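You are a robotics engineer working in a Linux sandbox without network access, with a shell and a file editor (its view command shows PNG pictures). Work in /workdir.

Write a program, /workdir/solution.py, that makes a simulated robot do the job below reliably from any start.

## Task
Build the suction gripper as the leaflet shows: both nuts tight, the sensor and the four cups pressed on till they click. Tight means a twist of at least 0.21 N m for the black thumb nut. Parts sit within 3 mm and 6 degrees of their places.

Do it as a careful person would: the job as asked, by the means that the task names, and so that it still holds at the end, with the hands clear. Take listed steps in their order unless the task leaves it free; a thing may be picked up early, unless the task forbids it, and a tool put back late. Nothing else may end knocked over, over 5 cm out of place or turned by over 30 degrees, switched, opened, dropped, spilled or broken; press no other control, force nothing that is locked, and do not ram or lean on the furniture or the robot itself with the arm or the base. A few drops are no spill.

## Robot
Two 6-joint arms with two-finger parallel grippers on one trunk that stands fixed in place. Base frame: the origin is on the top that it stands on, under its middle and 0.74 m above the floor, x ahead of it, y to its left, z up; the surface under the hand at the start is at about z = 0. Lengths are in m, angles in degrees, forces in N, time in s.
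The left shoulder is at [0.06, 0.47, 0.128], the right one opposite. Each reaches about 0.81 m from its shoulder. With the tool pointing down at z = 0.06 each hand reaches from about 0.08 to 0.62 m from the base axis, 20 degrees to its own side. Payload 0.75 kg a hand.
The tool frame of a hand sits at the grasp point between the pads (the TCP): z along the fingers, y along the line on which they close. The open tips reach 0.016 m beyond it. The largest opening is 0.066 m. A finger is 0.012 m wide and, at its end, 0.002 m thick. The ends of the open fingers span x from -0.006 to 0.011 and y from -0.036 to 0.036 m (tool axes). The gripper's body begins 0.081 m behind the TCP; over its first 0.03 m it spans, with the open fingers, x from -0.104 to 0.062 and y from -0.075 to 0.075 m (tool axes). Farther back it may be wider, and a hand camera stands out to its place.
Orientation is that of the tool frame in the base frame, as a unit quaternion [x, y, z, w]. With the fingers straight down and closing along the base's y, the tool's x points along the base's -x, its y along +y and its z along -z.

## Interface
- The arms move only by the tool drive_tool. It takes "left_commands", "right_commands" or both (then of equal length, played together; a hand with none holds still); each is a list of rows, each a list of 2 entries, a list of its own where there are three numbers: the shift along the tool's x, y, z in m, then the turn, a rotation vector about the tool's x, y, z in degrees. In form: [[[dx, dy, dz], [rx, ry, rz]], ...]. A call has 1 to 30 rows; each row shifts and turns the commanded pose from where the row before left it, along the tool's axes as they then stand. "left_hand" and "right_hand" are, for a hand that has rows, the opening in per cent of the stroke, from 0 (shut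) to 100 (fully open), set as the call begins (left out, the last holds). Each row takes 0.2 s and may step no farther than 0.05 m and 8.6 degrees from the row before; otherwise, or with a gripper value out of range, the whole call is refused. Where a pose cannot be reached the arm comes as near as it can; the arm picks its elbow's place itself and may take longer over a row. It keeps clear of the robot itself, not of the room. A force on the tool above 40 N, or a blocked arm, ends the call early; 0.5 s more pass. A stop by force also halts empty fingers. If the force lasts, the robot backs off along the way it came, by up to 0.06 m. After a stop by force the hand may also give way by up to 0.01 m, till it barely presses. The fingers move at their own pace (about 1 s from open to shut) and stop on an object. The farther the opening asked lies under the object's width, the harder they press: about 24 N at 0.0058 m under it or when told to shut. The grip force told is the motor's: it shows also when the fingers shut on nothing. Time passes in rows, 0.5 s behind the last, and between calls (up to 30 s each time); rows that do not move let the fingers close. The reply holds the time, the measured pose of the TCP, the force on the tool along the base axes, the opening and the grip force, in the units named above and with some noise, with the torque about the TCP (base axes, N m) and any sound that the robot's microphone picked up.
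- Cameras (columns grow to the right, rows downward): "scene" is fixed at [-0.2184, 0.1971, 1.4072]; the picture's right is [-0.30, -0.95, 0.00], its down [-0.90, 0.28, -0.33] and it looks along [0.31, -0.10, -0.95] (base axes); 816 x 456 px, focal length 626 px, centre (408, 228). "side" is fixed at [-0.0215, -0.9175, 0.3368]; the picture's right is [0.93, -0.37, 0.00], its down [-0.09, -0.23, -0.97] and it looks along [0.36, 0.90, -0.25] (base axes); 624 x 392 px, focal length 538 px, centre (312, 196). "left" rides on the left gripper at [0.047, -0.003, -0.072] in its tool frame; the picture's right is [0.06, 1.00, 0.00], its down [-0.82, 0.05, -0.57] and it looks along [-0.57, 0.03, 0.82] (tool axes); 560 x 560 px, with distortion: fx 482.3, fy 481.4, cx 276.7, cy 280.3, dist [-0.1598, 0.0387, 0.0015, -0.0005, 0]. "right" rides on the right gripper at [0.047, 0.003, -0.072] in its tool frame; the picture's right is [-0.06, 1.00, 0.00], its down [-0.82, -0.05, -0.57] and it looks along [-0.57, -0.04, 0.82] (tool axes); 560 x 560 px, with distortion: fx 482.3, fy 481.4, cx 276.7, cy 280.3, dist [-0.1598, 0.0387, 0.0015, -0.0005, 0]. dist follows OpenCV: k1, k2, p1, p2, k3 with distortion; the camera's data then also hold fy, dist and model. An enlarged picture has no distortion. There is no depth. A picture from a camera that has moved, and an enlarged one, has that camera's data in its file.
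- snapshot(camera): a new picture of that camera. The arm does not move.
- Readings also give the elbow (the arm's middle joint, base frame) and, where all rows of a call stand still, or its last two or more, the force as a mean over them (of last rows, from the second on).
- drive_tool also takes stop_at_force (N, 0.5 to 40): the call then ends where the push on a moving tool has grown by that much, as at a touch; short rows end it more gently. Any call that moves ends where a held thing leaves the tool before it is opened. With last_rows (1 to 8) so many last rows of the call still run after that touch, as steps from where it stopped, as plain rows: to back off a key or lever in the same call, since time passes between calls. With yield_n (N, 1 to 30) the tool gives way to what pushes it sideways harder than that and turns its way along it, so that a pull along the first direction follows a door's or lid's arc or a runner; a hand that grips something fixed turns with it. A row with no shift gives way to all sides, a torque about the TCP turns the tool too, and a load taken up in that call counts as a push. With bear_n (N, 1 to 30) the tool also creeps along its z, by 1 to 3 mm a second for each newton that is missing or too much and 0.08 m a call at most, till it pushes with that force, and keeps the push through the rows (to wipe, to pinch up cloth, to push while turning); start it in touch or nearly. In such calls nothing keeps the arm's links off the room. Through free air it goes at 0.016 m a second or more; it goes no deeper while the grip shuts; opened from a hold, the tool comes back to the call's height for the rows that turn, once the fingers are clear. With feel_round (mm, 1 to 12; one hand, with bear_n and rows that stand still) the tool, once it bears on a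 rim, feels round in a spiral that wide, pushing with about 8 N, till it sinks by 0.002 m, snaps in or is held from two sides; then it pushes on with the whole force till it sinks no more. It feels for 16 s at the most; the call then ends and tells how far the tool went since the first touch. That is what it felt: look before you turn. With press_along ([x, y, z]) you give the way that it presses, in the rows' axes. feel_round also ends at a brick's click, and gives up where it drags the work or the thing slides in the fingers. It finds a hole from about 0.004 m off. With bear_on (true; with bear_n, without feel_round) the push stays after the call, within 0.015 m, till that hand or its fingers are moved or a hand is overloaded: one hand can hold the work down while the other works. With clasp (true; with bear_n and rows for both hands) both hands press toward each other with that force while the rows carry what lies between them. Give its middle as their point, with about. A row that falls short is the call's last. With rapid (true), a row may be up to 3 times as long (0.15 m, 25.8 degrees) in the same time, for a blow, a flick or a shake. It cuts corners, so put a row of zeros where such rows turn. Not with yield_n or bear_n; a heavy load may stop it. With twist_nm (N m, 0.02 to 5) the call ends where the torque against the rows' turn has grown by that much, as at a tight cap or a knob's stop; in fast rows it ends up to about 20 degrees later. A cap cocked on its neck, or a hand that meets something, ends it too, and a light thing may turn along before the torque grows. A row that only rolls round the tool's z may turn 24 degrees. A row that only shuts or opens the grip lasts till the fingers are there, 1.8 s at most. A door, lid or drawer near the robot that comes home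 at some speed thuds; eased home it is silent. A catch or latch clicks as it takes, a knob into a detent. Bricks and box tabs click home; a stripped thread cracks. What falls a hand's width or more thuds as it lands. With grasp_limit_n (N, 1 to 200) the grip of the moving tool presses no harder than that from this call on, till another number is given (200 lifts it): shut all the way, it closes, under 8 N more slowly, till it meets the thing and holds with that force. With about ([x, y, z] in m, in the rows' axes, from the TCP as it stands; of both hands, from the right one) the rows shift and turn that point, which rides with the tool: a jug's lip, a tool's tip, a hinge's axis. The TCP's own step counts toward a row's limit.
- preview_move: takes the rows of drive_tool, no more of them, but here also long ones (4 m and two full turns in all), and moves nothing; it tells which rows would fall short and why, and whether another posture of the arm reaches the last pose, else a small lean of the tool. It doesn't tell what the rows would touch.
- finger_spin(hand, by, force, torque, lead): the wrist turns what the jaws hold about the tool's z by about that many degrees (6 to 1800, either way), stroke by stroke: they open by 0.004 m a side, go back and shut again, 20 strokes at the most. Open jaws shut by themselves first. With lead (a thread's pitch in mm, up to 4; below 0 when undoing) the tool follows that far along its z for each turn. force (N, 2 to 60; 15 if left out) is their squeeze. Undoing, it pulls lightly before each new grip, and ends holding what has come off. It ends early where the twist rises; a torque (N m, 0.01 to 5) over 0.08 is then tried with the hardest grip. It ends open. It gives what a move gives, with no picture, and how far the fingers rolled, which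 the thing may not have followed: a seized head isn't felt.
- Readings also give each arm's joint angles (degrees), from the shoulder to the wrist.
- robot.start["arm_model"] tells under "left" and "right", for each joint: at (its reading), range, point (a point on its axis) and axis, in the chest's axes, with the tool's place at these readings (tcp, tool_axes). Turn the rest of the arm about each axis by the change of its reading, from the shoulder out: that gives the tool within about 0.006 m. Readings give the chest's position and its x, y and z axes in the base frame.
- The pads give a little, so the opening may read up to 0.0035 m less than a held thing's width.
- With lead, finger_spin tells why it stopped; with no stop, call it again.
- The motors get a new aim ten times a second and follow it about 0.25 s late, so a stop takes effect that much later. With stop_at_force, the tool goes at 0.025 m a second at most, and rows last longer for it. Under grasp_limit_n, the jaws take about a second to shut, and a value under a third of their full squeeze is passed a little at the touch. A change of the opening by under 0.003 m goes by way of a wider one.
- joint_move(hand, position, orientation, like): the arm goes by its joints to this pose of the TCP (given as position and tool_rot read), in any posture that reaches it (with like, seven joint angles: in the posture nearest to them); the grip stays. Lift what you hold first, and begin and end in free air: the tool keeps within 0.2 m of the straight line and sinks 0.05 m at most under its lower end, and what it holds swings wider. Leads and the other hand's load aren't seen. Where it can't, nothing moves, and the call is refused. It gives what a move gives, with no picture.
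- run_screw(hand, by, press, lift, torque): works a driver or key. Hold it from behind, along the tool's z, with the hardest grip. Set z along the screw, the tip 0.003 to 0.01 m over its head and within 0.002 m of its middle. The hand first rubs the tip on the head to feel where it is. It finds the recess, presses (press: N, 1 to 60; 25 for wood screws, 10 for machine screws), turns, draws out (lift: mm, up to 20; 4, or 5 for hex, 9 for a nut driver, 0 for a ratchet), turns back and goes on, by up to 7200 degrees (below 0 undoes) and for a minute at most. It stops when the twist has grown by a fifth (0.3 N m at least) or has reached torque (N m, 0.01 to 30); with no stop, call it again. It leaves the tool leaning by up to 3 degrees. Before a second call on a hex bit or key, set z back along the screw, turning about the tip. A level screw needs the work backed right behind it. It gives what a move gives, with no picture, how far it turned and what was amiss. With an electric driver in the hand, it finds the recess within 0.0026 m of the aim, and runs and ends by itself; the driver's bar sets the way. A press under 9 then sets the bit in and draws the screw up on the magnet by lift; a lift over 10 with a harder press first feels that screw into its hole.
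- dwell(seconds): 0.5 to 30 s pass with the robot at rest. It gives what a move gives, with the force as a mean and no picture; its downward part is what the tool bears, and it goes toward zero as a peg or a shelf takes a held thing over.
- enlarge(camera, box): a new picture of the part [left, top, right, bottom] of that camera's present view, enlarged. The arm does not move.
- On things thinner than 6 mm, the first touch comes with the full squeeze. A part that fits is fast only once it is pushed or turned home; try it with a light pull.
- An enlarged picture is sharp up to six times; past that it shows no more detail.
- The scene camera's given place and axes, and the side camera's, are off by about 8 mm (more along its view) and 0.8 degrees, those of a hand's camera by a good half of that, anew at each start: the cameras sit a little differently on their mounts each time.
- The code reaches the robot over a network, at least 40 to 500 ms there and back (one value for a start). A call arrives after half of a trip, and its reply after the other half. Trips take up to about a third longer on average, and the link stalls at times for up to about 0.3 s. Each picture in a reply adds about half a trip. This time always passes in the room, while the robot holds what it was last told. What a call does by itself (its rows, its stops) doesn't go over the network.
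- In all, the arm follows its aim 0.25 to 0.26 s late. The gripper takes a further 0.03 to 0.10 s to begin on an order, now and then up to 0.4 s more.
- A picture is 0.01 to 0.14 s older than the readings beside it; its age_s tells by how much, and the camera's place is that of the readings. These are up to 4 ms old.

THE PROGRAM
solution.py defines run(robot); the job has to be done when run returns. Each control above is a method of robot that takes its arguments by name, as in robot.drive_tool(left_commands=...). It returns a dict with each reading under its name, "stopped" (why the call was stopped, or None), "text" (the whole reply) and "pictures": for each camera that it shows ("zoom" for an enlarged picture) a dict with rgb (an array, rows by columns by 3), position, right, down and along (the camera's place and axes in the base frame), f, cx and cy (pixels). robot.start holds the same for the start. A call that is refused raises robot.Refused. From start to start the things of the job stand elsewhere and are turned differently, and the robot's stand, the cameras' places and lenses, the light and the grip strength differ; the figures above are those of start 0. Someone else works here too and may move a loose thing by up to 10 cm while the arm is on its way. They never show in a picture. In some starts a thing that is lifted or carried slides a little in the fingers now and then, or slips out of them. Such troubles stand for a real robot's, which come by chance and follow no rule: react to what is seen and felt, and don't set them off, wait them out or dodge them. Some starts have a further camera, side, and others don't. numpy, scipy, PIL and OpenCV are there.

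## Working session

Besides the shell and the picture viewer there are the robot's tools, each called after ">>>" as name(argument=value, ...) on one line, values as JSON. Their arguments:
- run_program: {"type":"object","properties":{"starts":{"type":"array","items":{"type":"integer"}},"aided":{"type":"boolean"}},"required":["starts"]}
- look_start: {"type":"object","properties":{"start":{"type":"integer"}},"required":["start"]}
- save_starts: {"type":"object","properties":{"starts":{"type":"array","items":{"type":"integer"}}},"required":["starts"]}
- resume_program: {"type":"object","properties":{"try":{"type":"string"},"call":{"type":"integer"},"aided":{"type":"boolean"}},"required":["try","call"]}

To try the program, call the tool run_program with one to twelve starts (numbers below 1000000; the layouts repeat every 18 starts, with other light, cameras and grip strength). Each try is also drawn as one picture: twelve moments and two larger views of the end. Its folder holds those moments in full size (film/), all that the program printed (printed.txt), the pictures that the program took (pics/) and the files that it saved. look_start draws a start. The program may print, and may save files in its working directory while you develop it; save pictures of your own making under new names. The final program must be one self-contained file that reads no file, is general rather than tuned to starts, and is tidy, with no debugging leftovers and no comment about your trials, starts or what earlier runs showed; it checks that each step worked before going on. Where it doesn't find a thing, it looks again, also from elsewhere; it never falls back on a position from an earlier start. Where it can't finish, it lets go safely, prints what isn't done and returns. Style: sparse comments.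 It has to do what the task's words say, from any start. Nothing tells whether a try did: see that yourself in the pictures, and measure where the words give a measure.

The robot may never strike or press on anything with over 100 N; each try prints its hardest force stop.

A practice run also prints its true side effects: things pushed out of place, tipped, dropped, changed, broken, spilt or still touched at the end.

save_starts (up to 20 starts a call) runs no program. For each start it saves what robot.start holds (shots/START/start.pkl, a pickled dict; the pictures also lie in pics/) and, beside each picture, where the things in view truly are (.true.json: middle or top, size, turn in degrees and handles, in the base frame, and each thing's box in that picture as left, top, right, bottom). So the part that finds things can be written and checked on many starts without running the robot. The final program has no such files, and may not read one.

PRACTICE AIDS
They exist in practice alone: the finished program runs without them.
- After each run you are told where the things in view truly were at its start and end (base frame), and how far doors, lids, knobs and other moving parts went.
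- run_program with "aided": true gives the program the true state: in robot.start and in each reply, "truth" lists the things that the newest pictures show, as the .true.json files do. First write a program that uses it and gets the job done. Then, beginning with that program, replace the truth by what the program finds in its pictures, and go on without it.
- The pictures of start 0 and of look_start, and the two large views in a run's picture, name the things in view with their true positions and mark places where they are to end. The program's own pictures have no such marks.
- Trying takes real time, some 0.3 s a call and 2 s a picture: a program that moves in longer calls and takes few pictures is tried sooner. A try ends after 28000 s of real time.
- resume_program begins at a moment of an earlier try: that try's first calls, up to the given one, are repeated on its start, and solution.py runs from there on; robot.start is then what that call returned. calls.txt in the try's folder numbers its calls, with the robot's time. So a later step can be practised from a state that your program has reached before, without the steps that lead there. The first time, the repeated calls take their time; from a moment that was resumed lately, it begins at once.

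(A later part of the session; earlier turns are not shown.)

```bash
cd /workdir; cat dev/p7_find.py dev/p8_cell.py
```

```text
# ---------------------------------------------------------------- finding things on the table

CELL = 1.5 * MM
GRID = np.dstack(np.meshgrid(np.arange(-0.12, 0.72, CELL), np.arange(-0.62, 0.62, CELL), 0.0)).astype(np.float32)


class Part:
    """A part with its pose: on the table, in the tool's frame while held, in the body's frame once fitted."""

    def __init__(self, kind, T, quality=0.0):
        self.kind, self.T, self.quality = kind, T, quality
        self.failures = 0

    def middle(self):
        return apply(self.T, self.kind.middle)

    def gap(self, point):
        """How far a point lies outside the box round the part."""
        skin, local = self.kind.model.skin, apply(inverse(self.T), point)
        return np.maximum(skin.min(0) - local, local - skin.max(0)).max()


def on_table(places):
    return (np.abs(places[..., :2] - (0.28, 0)) < (0.32, 0.545)).all(-1)


def on_map(view, image, height=0.0):
    """An image of this view as it lies on a level; zero where the view tells nothing."""
    to_camera = inverse(view.camera)
    H = view.K @ np.c_[to_camera[:3, :2] * CELL, apply(to_camera, GRID[0, 0] + height * Z)]
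    laid = cv2.warpPerspective(np.float32(image * view.free), H, GRID.shape[1::-1],
                               flags=cv2.INTER_LINEAR | cv2.WARP_INVERSE_MAP)
    rays = GRID - np.float32(view.camera[:3, 3])
    ahead = rays @ np.float32(view.camera[:3, 2]) > 0.03
    return laid * (ahead & (np.hypot(rays[..., 0], rays[..., 1]) < 1.5 * view.camera[2, 3]))


def cast(eye, points):
    """Where points seem to lie on the table."""
    return eye + (points - eye) * eye[2] / np.maximum(eye[2] - points[:, 2:], 0.02)


def overlay(evidence, outline, reach, rim=4):
    """Slides an outline over a map of signs; gives its best score, which is 1 for a full fit, and that shift."""
    cells = ((outline - GRID[0, 0])[:, :2] / CELL).round().astype(np.int32)
    lo, r = cells.min(0) - rim, int(reach / CELL)
    inside = np.zeros((cells.max(0) - lo + rim + 1)[::-1], np.uint8)
    cv2.fillConvexPoly(inside, cv2.convexHull(cells - lo), 1)
    around = grown(inside, rim) & (inside == 0)
    template = np.float32(0.65 * inside / inside.sum() - 0.35 * around / around.sum())
    window = cv2.warpAffine(evidence, np.float32([[1, 0, r - lo[0]], [0, 1, r - lo[1]]]),
                            tuple(int(n) + 2 * r for n in inside.shape[::-1]), flags=cv2.INTER_NEAREST)
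    _, score, _, best = cv2.minMaxLoc(cv2.matchTemplate(window, template, cv2.TM_CCORR))
    return score, np.r_[np.subtract(best, r) * CELL, 0]


def tones(view):
    """Brightness, redness and blueness, as logarithms."""
    r, g, b = np.moveaxis(np.log(cv2.GaussianBlur(view.rgb.astype(np.float32), (0, 0), 1) + 4), 2, 0)
    return np.array([(r + g + b) / 3, r - g, b - g])


def colours(view, tint):
    """Signs that tell which pixels have a part's or a board's colour; tint is the table's redness and blueness."""
    bright, red, blue = tones(view) - np.float32([0, *tint])[:, None, None]
    size = int(0.06 * view.K[0, 0] / view.camera[2, 3])
    around = cv2.morphologyEx(bright, cv2.MORPH_CLOSE, np.ones((size, size), np.uint8))
    dim = around - bright
    pink = cv2.GaussianBlur(blue + 0.4 * red, (0, 0), 1.5)
    grey = (np.abs(red) < 0.18) & (np.abs(blue - 0.1) < 0.25)
    dark = np.uint8(grey & ((dim > 0.3) & (pink > 0.02) | (dim > 1.4)))
    masks = {"blue": (blue > 0.22) & (red < -0.16), "green": (red < -0.35) & (np.abs(blue + 0.1) < 0.28),
             "orange": (red > 0.2) & (blue < -0.12) & (red > -0.33 * blue),
             "dark": cv2.morphologyEx(dark, cv2.MORPH_CLOSE, np.ones((size // 14, size // 14), np.uint8))}
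    signs = {colour: 2.0 * mask - 1 for colour, mask in masks.items()}
    signs["board"] = np.clip(pink / 0.03 - 1.2, -1, 1) * (grey & (dim < 0.6))
    return signs


def find_leaflet(views):
    return scan(views, LEAFLET, (0.38, 0.72), (-0.25, 0.25), np.arange(-12, 13, 2) * DEG, 4 * MM)[0][1]


def find_boards(evidence):
    """The poses of both boards on a map of signs, each up to a half turn."""
    found = []
    for model in (CUP_BOARD, SPRING_BOARD):
        choices = []
        for yaw in np.arange(0, 180, 3) * DEG:
            T = pose(about_z(yaw), (0.3, 0, 0))
            score, move = overlay(evidence, apply(T, model.skin), 0.5, 8)
            choices.append((score, shift(*move) @ T))
        score, T = max(choices, key=lambda choice: choice[0])
        if score > 0.35:
            found.append((model, T))
            evidence = np.where(footprint(apply(T, model.skin)), 0, evidence)
    return found


def footprint(points):
    cells = ((points - GRID[0, 0])[:, :2] / CELL).round().astype(np.int32)
    return cv2.fillConvexPoly(np.zeros(GRID.shape[:2], np.uint8), cv2.convexHull(cells), 1) > 0


def levels(boards, place):
    """The heights of what may lie under a place."""
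    gap = min([model.solids.distance(apply(inverse(T), [place * (1, 1, 0) + BOARD / 2 * Z]))[0] for model, T in boards],
              default=1)
    return [0.0] if gap > 5 * MM else [BOARD] if gap < -5 * MM else [0.0, BOARD]


def fit_on_table(view, model, T, solids, across=2.5, yaw=8):
    """Fits a thing that rests near the pose T; the match's pose is given in the base frame."""
    to_camera = inverse(view.camera)
    # Each coil of a lying spring looks like its end: the coils bear it out, but do not tell how far along it lies.
    coiled = model is SPRING.model and abs(T[2, 2]) < 0.5
    axes = to_camera[:3, :3] @ about_z(bearing(T[:3, 2]))
    modes = np.kron(np.eye(2), axes) * [0.4 if coiled else across, across, 1.2, 1.5, 1.5, yaw] * POSE_UNITS
    match = locate(view, model, to_camera @ T, modes, solids.moved(to_camera))
    if coiled:
        match.support += 0.35 * view.stripes(apply(match.T, np.outer(np.arange(3, 26) * MM, Z))) - 0.05
    match.T = view.camera @ match.T
    return match


def share_shown(view, part, solids):
    points = apply(part.T, part.kind.patch * 0.9 + part.kind.patch.mean(0) * 0.1)
    points = np.vstack([points, (points + points[::-1]) / 2])
    return (view.shows(view.pixels(points)) & ~solids.hide(view.camera[:3, 3], points, 2 * MM)).mean()


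def find_parts(view, signs, boards, solids):
    """The parts that a view shows; solids are the fixed things that may hide them."""
    eye, found = view.camera[:3, 3], []
    clear = np.ones(GRID.shape[:2], np.float32)
    for colour in dict.fromkeys(kind.colour for kind in KINDS):
        kinds = [kind for kind in KINDS if kind.colour == colour]
        evidence = on_map(view, signs[colour])
        for model, T in boards:
            if model is CUP_BOARD and colour == "dark":
                evidence[footprint(cast(eye, apply(T, HOLDER)))] = 0
        spots, tried = peaks(evidence * clear), np.zeros((0, 3))
        while len(spots := spots[(spatial.distance.cdist(spots, tried) > 9 * MM).all(1)]):
            spot = spots[-1]
            tried = np.vstack([tried, spot])
            part = explain(view, evidence * clear, spot, kinds, boards, solids)
            if part:
                found.append(part)
                solids = solids + part.kind.model.solids.moved(part.T)
                outline = part.kind.patch if part.kind is CROSS_ARM else part.kind.model.skin
                clear[footprint(cast(eye, apply(part.T, outline)))] = 0
                spots = peaks(evidence * clear)
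    return found


def peaks(evidence):
    """The spots where a colour lies thickest, the thickest last."""
    strength = cv2.GaussianBlur(np.maximum(evidence, 0), (0, 0), 3)
    tops = (strength > 0.45) & (strength >= cv2.dilate(strength, np.ones((9, 9))))
    return GRID[tops][np.argsort(strength[tops])]


def guesses(view, evidence, spot, kinds, boards, solids):
    """Resting poses that would put a part's colour at a spot of the map, the likeliest first."""
    eye, found = view.camera[:3, 3], []
    for kind, height in itertools.product(kinds, (0.0, BOARD)):
        for slant, azimuth in kind.attitudes({SPRING: 12, SENSOR: 48}.get(kind, 20)):
            T = kind.resting(height * Z, slant, azimuth)
            middle = apply(T, kind.patch.mean(0))
            place = spot + (eye - spot) * middle[2] / eye[2]
            T = shift(*(place - middle)) @ T
            if on_table(place) and height in levels(boards, apply(T, kind.middle)) and not solids.hide(eye, place[None])[0]:
                score, move = overlay(evidence, cast(eye, apply(T, kind.patch)), 0.45 * np.ptp(kind.patch[:, 0]))
                found.append((score, kind, slant, shift(*move * (1 - place[2] / eye[2])) @ T))
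    least = max([0.33] + [guess[0] - 0.3 for guess in found])
    ranked = []
    for score, kind, slant, T in found:
        edges = view.visible(kind.model, inverse(view.camera) @ T) if score > least else [[]]
        if len(edges[0]) > 12:
            agreement = view.shift_scores(*view.normals(inverse(view.camera) @ T, *edges), 2, 2.2 / eye[2]).max()
            ranked.append((0.5 * score + agreement + 0.05 * (slant == 0), kind, slant, T))
    return [guess[1:] for guess in sorted(ranked, key=lambda guess: -guess[0])]


def explain(view, evidence, spot, kinds, boards, solids):
    """The part that best accounts for a patch of colour, which seems to lie at a spot; or None."""
    eye, best, least, tries = view.camera[:3, 3], None, 0, collections.Counter()
    for kind, slant, T in guesses(view, evidence, spot, kinds, boards, solids):
        tries[kind, slant] += 1
        if tries[kind, slant] <= 2 + (slant > 0) and not (least > 1.02 and slant > 0):
            match = fit_on_table(view, kind.model, T, solids, 1.3 if kind is SPRING and tries[kind, slant] == 1 else 2.5)
            score = overlay(evidence, cast(eye, apply(match.T, kind.patch)), CELL)[0]
            merit, bonus = match.score + 0.5 * score, 0.06 * (slant == 0)
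            enough = 0.6 if eye[2] > 0.27 else 0.66 if kind is SPRING and slant == 0 else 0.555
            inside = kind is not CROSS_ARM and solids.distance(apply(match.T, kind.model.skin)).min() < -5 * MM
            if merit > max(least - bonus, enough) and match.support > 0.28 and score > 0.33 and not inside:
                sight = eye - apply(match.T, kind.middle)
                best, least = Part(kind, match.T, score * sight[2] ** 2 / np.linalg.norm(sight) ** 3), merit + bonus
    if best and share_shown(view, best, solids) > (0.4 if best.kind is CROSS_ARM else 0.8):
        return best
    return None


# ---------------------------------------------------------------- the table as last seen

PARKING = (0.30, 0.42, 0.29)
PLACES = np.array([p for p in itertools.product(np.arange(-0.025, 0.6, 0.025), np.arange(-0.525, 0.54, 0.025), [0.0])])


class Seat:
    """A place for a part on the body, or on the part in another seat."""

    def __init__(self, kind, offset, host=None):
        self.kind, self.offset, self.host = kind, offset, host
        self.filled = self.done = False

    def pose(self):
        return self.offset if self.host is None else self.host.pose() @ self.offset


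def leaflet_steps():
    arms = [Seat(CROSS_ARM, pose(about_z(90 * DEG), (x, 0, 0.06))) for x in (-0.07, 0.07)]
    return [arms, [Seat(NUT, shift(x, 0, 0.076)) for x in (-0.07, 0.07)], [Seat(SENSOR, shift(z=0.062))],
            *([Seat(kind, shift(x, 0, z), arm) for arm in arms for x in (-0.068, 0.068)]
              for kind, z in ((SPRING, 0.016), (CUP, 0.045)))]


def solids_of(things):
    return sum((model.solids.moved(T) for model, T in things), Solids())


def upright(T, height=0.0):
    return pose(about_z(bearing(T[:3, 0])), (*T[:2, 3], height))


class Cell:
    """The arms, and what their cameras have seen of the things round them."""

    def __init__(self, robot):
        self.robot, self.ear = robot, Ear()
        self.arms = [Arm(robot, self.ear, "left"), Arm(robot, self.ear, "right")]
        self.steps = leaflet_steps()
        self.seats = sum(self.steps, [])
        self.calibration = self.leaflet = None
        self.boards, self.loose, self.dropped = [], [], []
        self.last_seen = dict.fromkeys(KINDS, np.array([0.3, 0, 0]))

    def body(self):
        return self.calibration.body()

    def assembly(self, seats):
        model = Model(BODY.spacing).join(BODY, np.eye(4))
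        for seat in seats:
            model.join(seat.kind.model, seat.pose(), edges=seat.kind is CROSS_ARM)
        return model

    def fill(self, seat, filled=True):
        seat.filled = filled
        self.calibration.model = self.assembly(seat for seat in self.seats if seat.filled)

    def fixtures(self):
        return [(STAND, np.eye(4)), (LEAFLET, self.leaflet), (self.calibration.model, self.body())]

    def things(self, without=None):
        return self.fixtures() + self.boards + [(part.kind.model, part.T) for part in self.loose if part is not without]

    def other(self, arm):
        return self.arms[arm is self.arms[0]]

    def room(self, arm, without=None):
        other = self.other(arm)
        points = [apply(T, model.skin) for model, T in self.things(without)]
        points.append(apply(other.tool(self.parking(other)), HAND_SKIN))
        return Room(arm, np.vstack(points), solids_of(self.fixtures()), max(0.61, self.leaflet[0, 3] + 0.1))

    def parking(self, arm):
        return backward(pose(tool_frame(-12 * DEG * arm.side), np.multiply(PARKING, (1, arm.side, 1))), arm.shoulder)

    def move(self, arm, goal, opening=None):
        """Takes an arm to a posture by a free way, once the other one is parked."""
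        other = self.other(arm)
        if np.abs(other.q - self.parking(other)).max() > 5 * DEG:
            self.travel(other, self.parking(other))
        arm.goal, other.goal = goal, None
        self.travel(arm, goal, opening)

    def travel(self, arm, goal, opening=None):
        if not in_range(goal):
            raise Trouble("out of reach")
        self.other(arm).aim = None
        for _ in range(2):
            reply = arm.travel(self.room(arm).route(goal, max(arm.opening, opening or 0)), opening=opening)
            if np.linalg.norm(arm.tool()[:3, 3] - arm.tool(goal)[:3, 3]) < 15 * MM:
                return
            if reply["stopped"]:
                break
            arm.aim = None
        raise Trouble("the %s arm did not arrive" % arm.name)

    def park(self):
        for arm in self.arms:
            self.travel(arm, self.parking(arm))

    def look_at(self, point, distance, arms=None, opening=WIDEST, **wishes):
        """Brings the handiest camera over a point and takes a picture."""
        choices = [(self.room(arm).viewpoint(point, distance, **wishes), arm) for arm in arms or self.arms]
        choices = [(choice, arm) for choice, arm in choices if choice]
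        if not choices:
            raise Trouble("no clear view")
        (_, q), arm = min(choices, key=lambda c: c[0][0] + 2 * np.linalg.norm(point - c[1].shoulder)
                          + 0.5 * np.linalg.norm(point - c[1].tool()[:3, 3]))
        self.move(arm, q, opening)
        return arm, arm.mask_fingers(arm.view())

    def scene(self):
        return View(self.ear.hear(self.robot.snapshot(camera="scene"))["pictures"]["scene"])

    def set_up(self):
        """Parks the arms, finds the body and the leaflet, and calibrates both arms on the body."""
        for arm in self.arms:
            arm.take_aim(self.parking(arm))
        view = self.scene()
        self.leaflet = find_leaflet([view])
        for arm, y in zip(self.arms * 3, (0, 0, 0.13, -0.13, 0, 0)):
            seen = scan([view], BODY, (0.05, 0.55), (-0.3, 0.3), np.arange(0, 180, 6) * DEG, 5 * MM)[0][1]
            self.calibration = Calibration(self.arms, np.r_[seen[:2, 3], bearing(seen[:3, 0])])
            try:
                views = sum(map(self.calibrate, self.arms), [])
                break
            except Trouble:
                _, view = self.look_at(np.array([0.26, y, 0.1]), 0.32, [arm])
        else:
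            raise Hopeless("the body is not to be found")
        for arm, q, view in views:
            view.camera = arm.tool(q) @ arm.mount
        self.leaflet = find_leaflet([view for *_, view in views])

    def calibrate(self, arm):
        """Gives three pictures of the body from several sides and one of the leaflet, with the arm's readings."""
        views = []
        for swing, tilt, opening in ((0, 0, WIDEST), (45, 25, 0.035), (-50, 0, WIDEST), (20, 15, 0.035), (-25, 25, WIDEST)):
            top = self.body()[:3, 3] + 0.1 * Z
            _, view = self.look_at(top, 0.21, [arm], opening, tilt=tilt * DEG,
                                   azimuth=bearing(top - arm.shoulder) + swing * DEG)
            arm.see_fingers(view)
            if self.calibration.observe(arm, view).good:
                self.note_table(arm, view)
                views.append((arm, arm.q, view))
            if len(views) == 3:
                end = np.array([self.leaflet[0, 3] - 0.08, 0.15 * arm.side, 0.07])
                _, view = self.look_at(end, 0.38, [arm], azimuth=-20 * DEG * arm.side, tilt=15 * DEG)
                return views + [(arm, arm.q, view)]
        raise Trouble("the body is not where it seemed to be")

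    def note_table(self, arm, view):
        """Gathers the table's colour as this arm's camera renders it."""
        pixels = view.pixels(PLACES)
        seen = view.shows(pixels) & ~solids_of(self.fixtures()).hide(view.camera[:3, 3], PLACES)
        columns, rows = pixels[seen].astype(int).T
        arm.table_tones += list(tones(view)[1:, rows, columns].T)

    def sweep(self, middle, distance=0.37):
        """Pictures that cover the table, the places nearest a point first."""
        solids = solids_of(self.fixtures())
        places = PLACES + 0.02 * Z
        places = places[solids.distance(places) > 0.015]
        places = places[(places[:, 0] < self.leaflet[0, 3] - 0.09) | (np.abs(places[:, 1] - self.leaflet[1, 3]) > 0.21)]
        while len(places) > 10:
            crowd = spatial.cKDTree(places).query_ball_point(places, 0.15, return_length=True)
            point = places[(crowd * np.exp(-2 * np.linalg.norm(places - middle, axis=1))).argmax()]
            places = places[np.linalg.norm(places - point, axis=1) > 0.16 * distance]
            try:
                arm, view = self.look_at(point, distance)
            except Trouble:
                continue
            eye = view.camera[:3, 3]
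            covered = (np.hypot(*(places - eye)[:, :2].T) < eye[2]) & ~solids.hide(eye, places)
            for offset in 0.02 * circle(4):
                covered &= view.shows(view.pixels(places + offset))
            places, middle = places[~covered], point
            yield arm, view

    def explore(self):
        """Looks over the whole table for the boards and the parts."""
        views = list(self.sweep(np.array([0.3, -0.45, 0])))
        for arm, view in views:
            self.note_table(arm, view)
        evidence = sum(on_map(view, self.signs(arm, view)["board"], BOARD) for arm, view in views)
        evidence /= sum(on_map(view, 1, BOARD) for _, view in views) + 0.2
        for model, T in self.fixtures()[1:]:
            evidence[footprint(apply(T, model.skin))] = 0
        self.boards = []
        for model, T in find_boards(evidence * on_table(GRID)):
            self.boards.append((model, max((T, T @ pose(about_z(np.pi))), key=lambda turned: sum(
                self.fit_board(view, model, turned)[1] for _, view in views))))
        for arm, view in views:
            self.survey(arm, view)

    def search(self, kind):
        """Looks about, from afar and then from closer by, till a part of this kind shows up."""
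        for distance in (0.34, 0.26):
            for arm, view in self.sweep(self.last_seen[kind], distance):
                self.survey(arm, view)
                for part in [part for part in self.loose if part.kind is kind]:
                    if part in self.loose and self.inspect(part) and part.kind is kind:
                        return [part]
        raise Hopeless("no %s is to be found" % kind.name)

    def signs(self, arm, view):
        return colours(view, np.median(arm.table_tones, 0))

    def fit_board(self, view, model, T):
        """A board's pose as this view has it, and the number of its edge points that bear it out."""
        match = fit_on_table(view, model, T, solids_of(self.fixtures()), 3, 1.5)
        good = match.count > 90 and match.support > 0.3
        return upright(match.T) if good else T, match.count * match.support

    def survey(self, arm, view):
        """Brings the list of loose parts up to date with a picture."""
        self.boards = [(model, self.fit_board(view, model, T)[0]) for model, T in self.boards]
        signs, solids = self.signs(arm, view), solids_of(self.fixtures() + self.boards)
        found = find_parts(view, signs, self.boards, solids)
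        solids += solids_of((part.kind.model, part.T) for part in found)
        unseen = list(self.loose)
        for new in found:
            twins = [old for old in unseen if old.kind.colour == new.kind.colour and old.gap(new.middle()) < 4 * MM]
            if twins:
                old = min(twins, key=lambda old: np.linalg.norm(old.middle() - new.middle()))
                unseen.remove(old)
                if new.quality > 0.7 * old.quality:
                    old.kind, old.T, old.quality = new.kind, new.T, new.quality
            else:
                self.loose.append(new)
        eye = view.camera[:3, 3]
        for old in unseen:
            if np.hypot(*(old.middle() - eye)[:2]) < eye[2] and share_shown(view, old, solids) > 0.9:
                evidence = on_map(view, signs[old.kind.colour])
                if overlay(evidence, cast(eye, apply(old.T, old.kind.patch)), 5 * MM)[0] < 0.15:
                    self.forget(old)

    def forget(self, part):
        self.loose.remove(part)
        self.last_seen[part.kind] = part.middle()

    def inspect(self, part, arm=None):
        """Takes a close look at a part, or two that agree if it does not stand; tells whether it is still there."""
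        axes = []
        for swing in (0, 70, -70, 140):
            part.quality = 0.0
            azimuth = bearing(part.middle() - (arm or self.arms[int(part.middle()[1] < 0)]).shoulder) + swing * DEG
            arm, view = self.look_at(part.middle(), 0.25 if part.kind is CROSS_ARM else 0.2, arm and [arm],
                                     azimuth=azimuth, tilt=(-4 + 10 * len(axes)) * DEG)
            self.survey(arm, view)
            if part not in self.loose:
                return False
            if part.quality:
                axis = part.T[:3, 2]
                if any((abs if part.kind is SPRING else float)(axis @ other) > 0.97 for other in axes or [Z]):
                    return True
                axes.append(axis)
        if not part.quality:
            self.forget(part)
        return part in self.loose

    def free_spots(self, part):
        """Roomy places on the table: the handiest for each arm, and for both."""
        points = np.vstack([apply(T, model.skin) for model, T in [*self.things(), (self.assembly(self.seats), self.body())]])
        room = spatial.cKDTree(points[points[:, 2] < 0.2, :2]).query(PLACES[:, :2])[0]
        room *= solids_of(self.things()).distance(PLACES + 5 * MM * Z) > 0
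        room -= np.ptp(part.kind.patch[:, 0]) / 2
        spans = np.array([np.linalg.norm((PLACES - arm.shoulder)[:, :2], axis=1) for arm in self.arms])
        merit = np.where(room > 0.025, np.minimum(room, 0.09), -9) - 0.05 * np.linalg.norm(PLACES - part.middle(), axis=1)
        merit -= np.maximum(np.abs(PLACES[:, 1]) - 0.45, 0) + np.maximum(PLACES[:, 0] - 0.52, 0) + np.maximum(0.08 - PLACES[:, 0], 0)
        spots = []
        for awkward in [*np.abs(spans - 0.37) * 0.3] * 2 + [np.maximum(spans.max(0) - 0.5, 0)] * 2:
            best = (merit - awkward).argmax()
            if merit[best] > -1:
                spots.append(PLACES[best])
                merit = np.where(np.linalg.norm(PLACES - PLACES[best], axis=1) < 0.06, -9, merit)
        return spots
```

```bash
cd /workdir; cat dev/p2_models.py; cat dev/d_log.py; ls dev; cat dev/build.sh
```

```text
# ---------------------------------------------------------------- the things

def body_model():
    m = Model(2.5, 6)
    m.lathe([(70, 0), (70, 16)], rings=[1], sides=40)
    m.lathe([(29.5, 16), (29.5, 40)], rings=[0])
    m.box((-99.7, -24.6, 40), (99.7, 24.6, 59.7))
    m.cover(box_skin((-65, -48, 17), (65, 48, 45), 8))
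    m.lathe([(11.85, 59.7), (11.85, 74)])
    m.ring(6.35, 74)
    for k in range(6):
        m.ring(7.25, 18.8, *54.1 * heading((30 + 60 * k) * DEG)[:2])
    for side in (-1, 1):
        m.lathe([(4, 59.7), (4, 86), (3, 87)], 70 * side, rings=[2], sides=8)
        for foot, way in ((54.4, -1), (85.7, 1)):
            section = [(foot + way * dx, z) for dx, z in ((0, 59.7), (0, 62.6), (2, 65.6), (7.9, 65.6), (7.9, 59.7))]
            for x, z in section:
                m.line((side * x, -24.6, z), (side * x, 24.6, z))
            for (x, z) in section[1:3]:
                lo, hi = sorted((side * x, side * section[3][0]))
                m.box((lo, -24.6, 59.7), (hi, 24.6, z), edges=False)
    return m


def cross_arm_model():
    m = Model(2.0, 5)
    m.box((-85, -15, 0), (85, 15, 16))
    m.ring(4.8, 16)
    for side in (-1, 1):
        m.lathe([(3.85, 16), (3.85, 44.6), (3, 44.6), (3, 53.4), (1.8, 54.6)], 68 * side, rings=[0, 1, 4], sides=8)
    return m


def turned_model(spacing, profile, rings, holes=()):
    m = Model(spacing)
    m.lathe(profile, rings=rings, sides=24)
    for hole in holes:
        m.ring(*hole)
    return m


def spring_model():
    """A tube whose rims lie at the mean height of the first and the last coil."""
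    m = turned_model(1.0, [(7.1, 0), (7.1, 28)], [], itertools.product((5.45, 7.1), (1.8, 26.2)))
    wall = Solids([box_planes(np.array([5.45, -1.8, 1.8]) * MM, np.array([6.85, 1.8, 26.2]) * MM)])
    m.solids = sum((wall.moved(pose(about_z(a))) for a in np.arange(12) * 30 * DEG), Solids())
    m.flanks[0][[3, 5]] = 1.8 * MM, 26.2 * MM
    return m


def knob_model():
    """The thumb nut's head with its twelve flats, of which two face x and two face y."""
    m = Model(1.2)
    m.lathe([(15, 10), (15, 22)], rings=[], sides=12)
    m.ring(4.3, 22)
    rim = 15 * circle(24)[1::2]
    for (a, b), z in itertools.product(zip(rim, np.roll(rim, 1, 0)), (10, 22)):
        m.line(a + z * Z, b + z * Z)
    return m


def board_model(length, width, pegs):
    m = Model(3, 6)
    m.box((-length / 2, -width / 2, 0), (length / 2, width / 2, BOARD / MM))
    for x, y, radius, top in pegs:
        m.lathe([(radius, BOARD / MM), (radius, top)], x, y, rings=[1], sides=8)
    return m


def leaflet_model():
    """The leaflet on its easel, facing -x, with the frames round its pictures."""
    m = Model(5, 14)
    foot, top, heel = np.array([(-95, 0, 1), (58, 0, 265), (96.5, 0, 0)])
    half, slope = 210 * Y, unit(top - foot)
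    m.solids.planes.append(hull_planes(np.array([p + half * side for p in (foot, top, heel) for side in (-1, 1)]) * MM))
    for height in (0, 142, 276, 301):
        m.line(foot + height * slope - half, foot + height * slope + half)
    for y, height in ((-210, 301), (-102, 276), (0, 276), (102, 276), (210, 301)):
        m.line(foot + y * Y, foot + height * slope + y * Y)
    for p in np.vstack([steps(foot, top, m.grain), steps(heel, top, 2 * m.grain)]):
        m.cover(steps(p - half, p + half, m.grain))
    return m


def stand_model():
    """The camera's pole and the feet of both arms."""
    m = Model(10, 12)
    m.lathe([(54, 0), (54, 95), (32, 100), (32, 600)])
    for side in (-1, 1):
        m.lathe([(105, 0), (105, 22), (55, 22), (55, 170)], 60, 470 * side)
    return m


Grip = collections.namedtuple("Grip", "G point width angle cost")


def grips(width, height, angles, pad=(4.5, 0, 12.5), slides=(0,)):
    """Pinches a part at a height, the tool at these angles to its axis; G is the part's pose in the tool's frame."""
    found = []
    for angle, slide in itertools.product(angles, slides):
        R = tool_frame(0, angle * DEG)
        G = inverse(pose(R, (np.array([slide, 0, height]) - R @ pad) * MM))
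        cost = 0.3 * (min(abs(angle), 180 - abs(angle)) / 45) ** 2 + abs(slide) / 20
        found.append(Grip(G, np.array(pad) * MM, width * MM, angle * DEG, cost))
    return found


class Kind:
    """A sort of part: its shape, the heights between which it has its colour, its resting leans and its grips.

    Travel is the way from the first touch to its seat; fitting is the best grip angle for that, and its leeway.
    Each stage of that way is a depth to aim for, and the least depth that shows that the part has gone on.
    """

    def __init__(self, name, model, colour, band, leans, holds, travel, stages, fitting, spins=24, two_ended=False):
        self.name, self.model, self.colour, self.grips = name, model, colour, holds
        offs = np.array([grip.angle / DEG - fitting[0] for grip in holds]) / fitting[1]
        self.fitting_costs = np.where(np.abs(offs) < 1, 1.5 * offs ** 2, np.inf)
        self.leans, self.travel, self.stages = np.array(leans) * DEG, travel * MM, np.array(stages) * MM
        self.spins = [pose(about_z(a)) for a in np.arange(spins) * 2 * np.pi / spins]
        self.height = model.skin[:, 2].max()
        self.middle = self.height / 2 * Z
        self.period = np.pi if two_ended or spins == 2 else 2 * np.pi
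        if two_ended:
            self.spins += [pose(about_y(np.pi), 2 * self.middle) @ spin for spin in self.spins]
        patch = model.skin[np.abs(model.skin[:, 2] / MM - np.mean(band)) < np.ptp(band) / 2 + 0.1]
        self.patch = patch[spatial.ConvexHull(patch).vertices]

    def resting(self, place, slant=0.0, azimuth=0.0):
        """Its pose with the middle over a place and the lowest point level with it."""
        R = about_z(azimuth) @ about_y(slant)
        return pose(R, np.r_[(place - R @ self.middle)[:2], place[2] - (self.model.skin @ R[2]).min()])

    def attitudes(self, turns):
        """The leans and azimuths that it can rest at, with so many azimuths where they matter."""
        return [(slant, a) for slant in self.leans
                for a in np.arange(turns if np.sin(slant) > 0.1 or len(self.spins) == 2 else 1) * self.period / turns]


BOARD = 12 * MM
BODY, KNOB, LEAFLET, STAND = body_model(), knob_model(), leaflet_model(), stand_model()
SPRING_BOARD = board_model(180, 110, [(x, y, 4, 24) for x in (-60, 0, 60) for y in (-30, 30)])
CUP_BOARD = board_model(200, 140, [(x, y, 3, 24) for x in (-70, 0) for y in (-37.5, 37.5)] + [(70, 0, 13, 26)])
HOLDER = np.vstack([15 * circle(12) + (70, 0, z) for z in (12, 26)]) * MM
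FROM_TOP, FROM_BOTTOM = range(-60, 61, 10), [side * a for side in (-1, 1) for a in (125, 130, 140, 150, 160, 180)]
CROSS_ARM = Kind("cross arm", cross_arm_model(), "blue", (0, 16), [0],
                 grips(30, 10.5, (-25, -12, 0, 12), (4.2, 0, 13), (-15, 0, 15)), 27, [(6, 3.5)], (0, 110), spins=2)
NUT = Kind("thumb nut", turned_model(1.2, [(8.1, 0), (8.1, 10), (14.75, 10), (14.75, 22)], [0, 2, 3], [(4.3, 0), (4.3, 22)]),
           "dark", (0, 22), [0, 56, 90, 180],
           grips(29.5, 12, [0], (0.5, 0, 9)) + grips(29.5, 14.5, [a for a in FROM_TOP if a])
           + grips(29.5, 13.5, FROM_BOTTOM + [-110, -90, -75, 75, 90, 110]), 11, [(6, 2)], (0, 1))
# The sensor and the cups are fitted with the camera seeing their side, a spring with it looking down the bore.
SENSOR = Kind("sensor", turned_model(1.5, [(6, 0), (6, 12.5), (8.85, 12.5), (8.85, 57.7), (8.4, 60.1), (8.4, 67.7)],
                                     [0, 2, 3, 4, 5]),
              "orange", (60, 68), [0, 90, 180], grips(18, 47, [*FROM_TOP, -90, 90]) + grips(18, 24, FROM_BOTTOM),
              12, [(6, 3.5), (14, 8)], (20, 31))
SPRING = Kind("spring", spring_model(), "dark", (0, 28), [0, 90],
              grips(15, 19, FROM_TOP) + grips(15, 14, (-90, -75, 75, 90)), 39, [(6, 3.5), (18, 14)], (-28, 13), two_ended=True)
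CUP = Kind("cup", turned_model(1.4, [(8.95, 0), (8.95, 11.8), (15.7, 17.7), (12, 22), (15.5, 26.4), (12, 30), (20, 37)],
                               [0, 1, 2, 4, 6], [(3.2, 0)]),
           "green", (14, 37), [0, 73, 180],
           grips(40, 36.5, [*FROM_TOP, -75, 75], (4, 0, 9.5)) + grips(18, 4.5, FROM_BOTTOM),
           10, [(6, 3.5), (12, 6)], (22, 45))
KINDS, CLICKING = (CROSS_ARM, CUP, SENSOR, NUT, SPRING), (SENSOR, CUP)

FINGER_EDGES = np.array([(17.3, 21.2, -25), (9.75, 0.1, 17.2), (-0.5, -0.1, 16.55), (-19.35, 5.2, -35)])
FINGER_HULL = np.vstack([FINGER_EDGES, corners((0, 0, 16), (10, 2, 17)), corners((-25, 6, -75), (27, 26, -46))])
# The gripper's rail, camera, motor and wrist as boxes in the tool's frame.
BULK = np.array([[(-22, -75, -96), (24, 75, -74)], [(20, -12, -90), (60, 12, -72)],
                 [(-107, -25, -136), (-30, 25, -92)], [(-36, -32, -220), (28, 32, -85)]]) * MM


def finger_points(points, opening, side):
    return (points * MM + Y * opening / 2) * (1, side, 1)


def fingers_model(opening):
    m = Model(1.5)
    for side in (-1, 1):
        points = finger_points(FINGER_EDGES, opening, side) / MM
            m.line(a, b)
        m.solids.planes.append(hull_planes(finger_points(FINGER_HULL, opening, side)))
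    return m


HAND_SKIN = np.vstack([box_skin(*box, 20 * MM) for box in [*BULK, np.array([(-20, -58, -75), (20, 58, 17)]) * MM]])


import pickle, glob, time, traceback, sys, io
np.set_printoptions(suppress=True, linewidth=200, precision=1)
D=dict(clock=0.0,calls=0,depth=0,T=None,views=[],replies=[],truth=[],stats=collections.Counter())
CAP=3300
LOG=open('log.txt','w')
def say(*a): print(f"{D['clock']:6.1f}"+' '*(1+D['depth']),*a,file=LOG,flush=True)
def show(x):
    if isinstance(x,Part): return f"{x.kind.name}@{(x.middle()/MM).round()} lean {lean(x.T)/DEG:.0f}"
    if isinstance(x,Seat): return f"seat:{x.kind.name}{(x.pose()[:2,3]/MM).round()}"
    if isinstance(x,Reach): return f"<{x.arm.name} grip {x.grip.angle/DEG:.0f} cost {x.cost:.1f} tilt {180-lean(x.tool)/DEG:.0f} at {(x.tool[:3,3]/MM).round()} lean {lean(x.tool@x.grip.G)/DEG:.0f} way {x.way[2]:.1f}>"
    if isinstance(x,Arm): return x.name
    if isinstance(x,Kind): return x.name
    if isinstance(x,Match): return f"M({x.support:.2f},{x.count},{x.x@x.x:.0f},{getattr(x,'good','')})"
    if isinstance(x,(tuple,list)): return '('+', '.join(map(show,x))+')' if len(x)<5 else '[..]'
    if isinstance(x,np.ndarray): return str((x[:3,3] if x.ndim==2 else x)/MM)
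    if isinstance(x,View): return 'view'
    return str(x)
def traced(cls,name,before=True,after=None):
    f=getattr(cls,name)
    def g(self,*a,**k):
        if before: say(name,*map(show,a))
        D['depth']+=1; t=time.process_time()
        try: r=f(self,*a,**k)
        except Exception as e:
            if not getattr(e,'said',0):
                e.said=1; say('!!',name,repr(e),[f'{x.name}:{x.lineno}' for x in traceback.extract_tb(e.__traceback__) if x.name!='g'][-3:])
                if not(name=='look_at'): D['stats'][str(e)[:30]]+=1
            raise
        finally: D['depth']-=1
        if after: after(self,r,*a,**k)
        elif r is not None: say('=',name,show(r),f'{time.process_time()-t:.0f}s')
        return r
    setattr(cls,name,g)
traced(Job,'build',False)
for n in 'fetch plan inspect grasp put set_aside fit review screw_down push_home recover search make_room move_aside find_body set_up finish tighten'.split(): traced(Job,n)
traced(Job,'explore',after=lambda s,r:(say('loose',*map(show,sorted(s.loose,key=lambda p:p.kind.name))),say('boards',[(T[:2,3]/MM,round(bearing(T[:3,0])/DEG)) for m,T in s.boards]),D['stats'].update({'found%d'%len(s.loose):1})))
traced(Job,'look_at',False,lambda *a,**k:0); traced(Job,'travel',False,lambda *a,**k:0)
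traced(Job,'sight',False,lambda s,r,*a,**k:D.update(T=r.copy() if r is not None else D['T']))
traced(Job,'let_go',False,lambda s,r,*a:D.update(T=None))
traced(Job,'measure',False,lambda s,r,seat,*a:say('measure',show(D['match']),None if r is None else difference(r,seat.pose())/POSE_UNITS))
traced(Job,'centre_on',False,lambda s,r,arm,T:say('nut',r[:3,3]/MM,'off',(apply(arm.tool(),11*MM*Z)-r[:3,3])/MM,[(t['centre'],t['yaw']) for t in D['seen'] if 'body' in t['name']]))
traced(Job,'grasp',False,lambda s,r,p,reach:r and say('held',round(reach.arm.opening/MM,1),difference(reach.arm.held.T,reach.grip.G)/POSE_UNITS))
traced(Calibration,'observe',False,lambda s,r,*a,**k:say('observe',show(r)))
def foot(name):
    def after(a,r,*x,**k):
        if D['T'] is not None and a.held:
            W=a.tool()@a.held.T; f=min((W[:3,3],apply(W,a.held.kind.height*Z)),key=lambda p:p[2])
            say(name,(f-D['T'][:3,3])/MM-a.held.kind.travel/MM*Z,f'lean {min(lean(W),np.pi-lean(W))/DEG:.1f}',x[0] if name=='press' else '')
            if name=='feel_round': D['stats']['feel '+a.held.kind.name]+=1
    return after
for n in('stroke','settle','feel_round','press'): traced(Arm,n,False,foot(n))
traced(Arm,'roll',False,lambda a,r,ang,pace=1,**k:(k or abs(ang)<0.03) and say('r',round(ang/DEG),a.twist,round(a.opening/MM,1)))
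_see=Arm.see_held
def see_held(a,v):
    T=a.held.T; r=_see(a,v); say('in hand',r,show(D['match']),difference(a.held.T,T)/POSE_UNITS); return r
Arm.see_held=see_held
_locate=locate
def locate(*a):
    D['match']=m=_locate(*a); return m
_view=Arm.view
def view(a):
    v=_view(a); D['views'].append(dict(call=D['calls'],clock=D['clock'],arm=a.name,q=a.q,opening=a.opening,camera=v.camera,mount=a.mount,held=a.held and (a.held.kind.name,a.held.T),truth=D['truth'])); return v
Arm.view=view
class Spy:
    def __init__(s,r): s.r=r; s.start=r.start; s.Refused=r.Refused
    def __getattr__(s,k):
        def f(**a):
            if D['clock']>CAP and not D.get('capped'): D['capped']=1; raise Hopeless('CAP')
            r=getattr(s.r,k)(**a); D['calls']+=1; D['clock']=r.get('clock',D['clock']); D['truth']=r.get('truth',[]); D['seen']=D['truth'] or D.get('seen',[])
            if r.get('heard'): say('heard',r['heard'])
            if r.get('stopped'): say('stopped',r['stopped'][:70], 'twist_nm' in a and (r['left_torque'][2],r['right_torque'][2]) or '')
            if k!='snapshot': D['replies'].append((D['calls'],k,{x:(len(y) if 'commands' in x else y) for x,y in a.items()},{x:y for x,y in r.items() if x not in('text','pictures','truth')}))
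            return r
        return f
class Saver(pickle.Pickler):
    def persistent_id(s,o):
        if isinstance(o,Spy): return 'robot'
        if isinstance(o,(type,Model,Kind)):
            for k,v in globals().items():
                if v is o: return k
class Loader(pickle.Unpickler):
    def persistent_load(s,k): return D['robot'] if k=='robot' else globals()[k]
_complete=Job.complete
def complete(s,seat):
    s.robot.dwell(seconds=0.5); Saver(open(f"state_{D['clock']:.2f}.pkl",'wb')).dump((s.__dict__,D['calls'])); say('=====',show(seat),'call',D['calls']); _complete(s,seat)
Job.complete=complete
_run=run
def run(robot):
    say({k:v for k,v in __import__('os').environ.items() if 'THREAD' in k},cv2.getNumThreads())
    D['robot']=spy=Spy(robot); t=time.process_time()
    if robot.start['clock']>1:
        state,D['calls']=Loader(open(sorted(glob.glob(f"/workdir/runs/*/state_{robot.start['clock']:.2f}.pkl"))[-1],'rb')).load()
        Job.set_up=Job.explore=lambda s:0; Job.__init__=lambda s,r:s.__dict__.update(state)
    try: _run(spy)
    except Exception: say(traceback.format_exc()); print('CRASH',traceback.format_exc()[-300:])
    finally: pickle.dump(D['views'],open('views.pkl','wb')); pickle.dump(D['replies'],open('replies.pkl','wb')); print(dict(D['stats']),f'cpu {time.process_time()-t:.0f}',__import__('resource').getrusage(0).ru_maxrss//1024)
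b1.py
b2.py
b3.py
b4.py
bench.pkl
build.sh
chk.py
d_collect.py
d_drop.py
d_explore.py
d_log.py
d_setup.py
data.py
ed.py
fing.pkl
lg.sh
lib.py
lv.py
offline.py
old
p0_head.py
p1_geom.py
p2_models.py
p3_vision.py
p4_kin.py
p5_arm.py
p6_plan.py
p7_find.py
p8_cell.py
p9_job.py
recal.py
rp.py
sh.py
shape.py
sp.py
st.py
sv.py
t1.py
t10.py
t11.py
t12.py
t13.py
t14.py
t15.py
t16.py
t17.py
t18.py
t19.py
t2.py
t20.py
t21.py
t22.py
t23.py
t24.py
t25.py
t26.py
t27.py
t28.py
t29.py
t3.py
t30.py
t31.py
t4.py
t5.py
t6.py
t7.py
t8.py
t9.py
t_board.py
t_body.py
t_col.py
t_find.py
t_knob.py
t_leaf.py
t_mos.py
t_parts.py
t_plan.py
t_plan2.py
t_plan3.py
t_scan.py
t_shape.py
t_show.py
truth18.pkl
util.py
x1.py
x_base.py
x_probe.py
#!/bin/bash
# usage: build.sh [extra files...]  -> /workdir/solution.py
cd /workdir/dev; cat p[0-9]_*.py "$@" > ../solution.py; python3 -c "import ast;ast.parse(open('/workdir/solution.py').read())"
```

```bash
cd /workdir; ls runs | tail -15; d=$(ls -d runs/033*221*); ls $d; sed -n 325,375p $d/calls.txt | cut -c1-230; cat dev/t31.py; cat dev/sp.py; cat dev/lv.py
```

```text
032_start120
032_start121
032_start122
033_start213
033_start214
033_start215
033_start216
033_start217
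033_start218
033_start219
033_start220
033_start221
033_start222
033_start223
033_start224
calls.txt
film
film.png
pics
printed.txt
solution.py
325 838.8 s drive_tool
326 839.2 s snapshot
327 848.3 s drive_tool
328 848.8 s snapshot
329 850.9 s drive_tool
330 852.8 s drive_tool
331 855.2 s drive_tool
332 856.4 s drive_tool
333 857.9 s drive_tool
334 861.1 s drive_tool
335 861.6 s snapshot
336 870.5 s drive_tool
337 872.9 s drive_tool
338 873.3 s snapshot
339 876.3 s drive_tool
340 878.3 s drive_tool
341 878.7 s snapshot
342 882.1 s drive_tool
343 883.3 s drive_tool
344 885.7 s drive_tool
345 893.5 s drive_tool
346 893.9 s snapshot
347 896.9 s joint_move
348 899.0 s drive_tool
349 901.2 s drive_tool
350 903.2 s drive_tool
351 903.6 s snapshot
352 906.8 s drive_tool
353 909.2 s drive_tool
354 912.0 s drive_tool
355 915.2 s drive_tool
356 921.8 s drive_tool
357 922.2 s snapshot
358 927.1 s drive_tool
359 927.5 s snapshot
360 934.7 s drive_tool
361 935.2 s snapshot
362 943.5 s drive_tool
363 944.6 s drive_tool
364 945.0 s snapshot
365 953.1 s drive_tool
366 955.2 s drive_tool
367 955.7 s snapshot
368 957.8 s drive_tool
369 959.0 s drive_tool
370 964.0 s drive_tool
371 964.4 s snapshot
372 968.9 s drive_tool
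373 969.3 s snapshot
374 977.1 s drive_tool
375 977.5 s snapshot
from lv import *
np.set_printoptions(suppress=True,linewidth=200,precision=1)
def V(n): return getview(dict(file=f'/workdir/runs/033_start221/pics/{n}_left.png',camera=np.eye(4)))
a=Arm.__new__(Arm); a.name='left'; a.mount,a.mount_doubt=MOUNTS['left'],MOUNT_DOUBT
for n,o in(('006',.066),('009',.035),('012',.066)): a.opening=o; a.see_fingers(V(n))
print(difference(a.mount,MOUNTS['left'])/POSE_UNITS)
a.opening=0.0295
_l=locate
def locate(*x):
    m=_l(*x); print('     sup %.2f n %d xx %.1f'%(m.support,m.count,m.x@m.x),difference(a.mount@m.T,a.grip.G)/POSE_UNITS); return m
best=[]
for g in NUT.grips[:8]:
    a.grip=g; m=_l(V('377'),NUT.model,inverse(a.mount)@g.G,np.diag([2,2,2,3,3,3]*POSE_UNITS),fingers_model(a.opening).solids.moved(inverse(a.mount))); best.append(m.support); print(round(g.angle/DEG),round(float(m.support),2),end='; ')
a.grip=NUT.grips[int(np.argmax(best))]; a.held=Part(NUT,a.grip.G); ims=[]
for n in('377','384','389','394'):
    print(n); v=V(n); T0=a.held.T; print('  ',a.see_held(v)); ims.append(draw(v,[(NUT.model,inverse(a.mount)@a.held.T)]))
    if n in('389',):
        fingers=fingers_model(a.opening+.6*MM).solids.moved(inverse(a.mount))
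        for ang in(-30,-20,-10,10,20,30):
            T=inverse(a.mount)@nudge(T0,np.r_[0,0,0,0,ang*DEG,0],a.grip.point)
            locate(v,NUT.model,T,np.kron(np.eye(2),inverse(a.mount)[:3,:3])*(2,.7,2,1.5,5,1.5)*POSE_UNITS,fingers)
sheet([cv2.resize(i[60:400,140:480],(400,400)) for i in ims],'a',4)
# sp.py run cols size names...
import sys,cv2,numpy as np
from PIL import Image
from util import sheet
run,cols,size=sys.argv[1],int(sys.argv[2]),int(sys.argv[3]); ims=[]
for n in sys.argv[4:]:
    im=cv2.resize(np.array(Image.open(f'/workdir/runs/{run}/pics/{n}.png').convert('RGB')),(size,size),interpolation=cv2.INTER_AREA); cv2.putText(im,n,(3,14),0,0.5,(255,0,0),1); ims.append(im)
sheet(ims,'a',cols)
from lib import *
from PIL import Image
def load(run):
    V=pickle.load(open(f'/workdir/runs/{run}/views.pkl','rb'))
    fs=[f for f in glob.glob(f'/workdir/runs/{run}/pics/*.png') if f.endswith(('left.png','right.png')) and '/000_' not in f]
    fs.sort(key=lambda f:int(f.split('/')[-1].split('_')[0]))
    if len(fs)!=len(V): print('count',run,len(fs),len(V))
    for f,v in zip(fs,V): v['file']=f
    return V[:len(fs)]
def getview(v):
    f=v['file']; j=json.load(open(f[:-4]+'.json')); j=j.get('camera',j) if isinstance(j.get('camera'),dict) else j
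    j['rgb']=np.array(Image.open(f).convert('RGB')); view=View(j); view.camera=v['camera']; return view
def maskf(view,v):
    a=Arm.__new__(Arm); a.mount=v['mount']; a.opening=v['opening']; a.mask_fingers(view)
```

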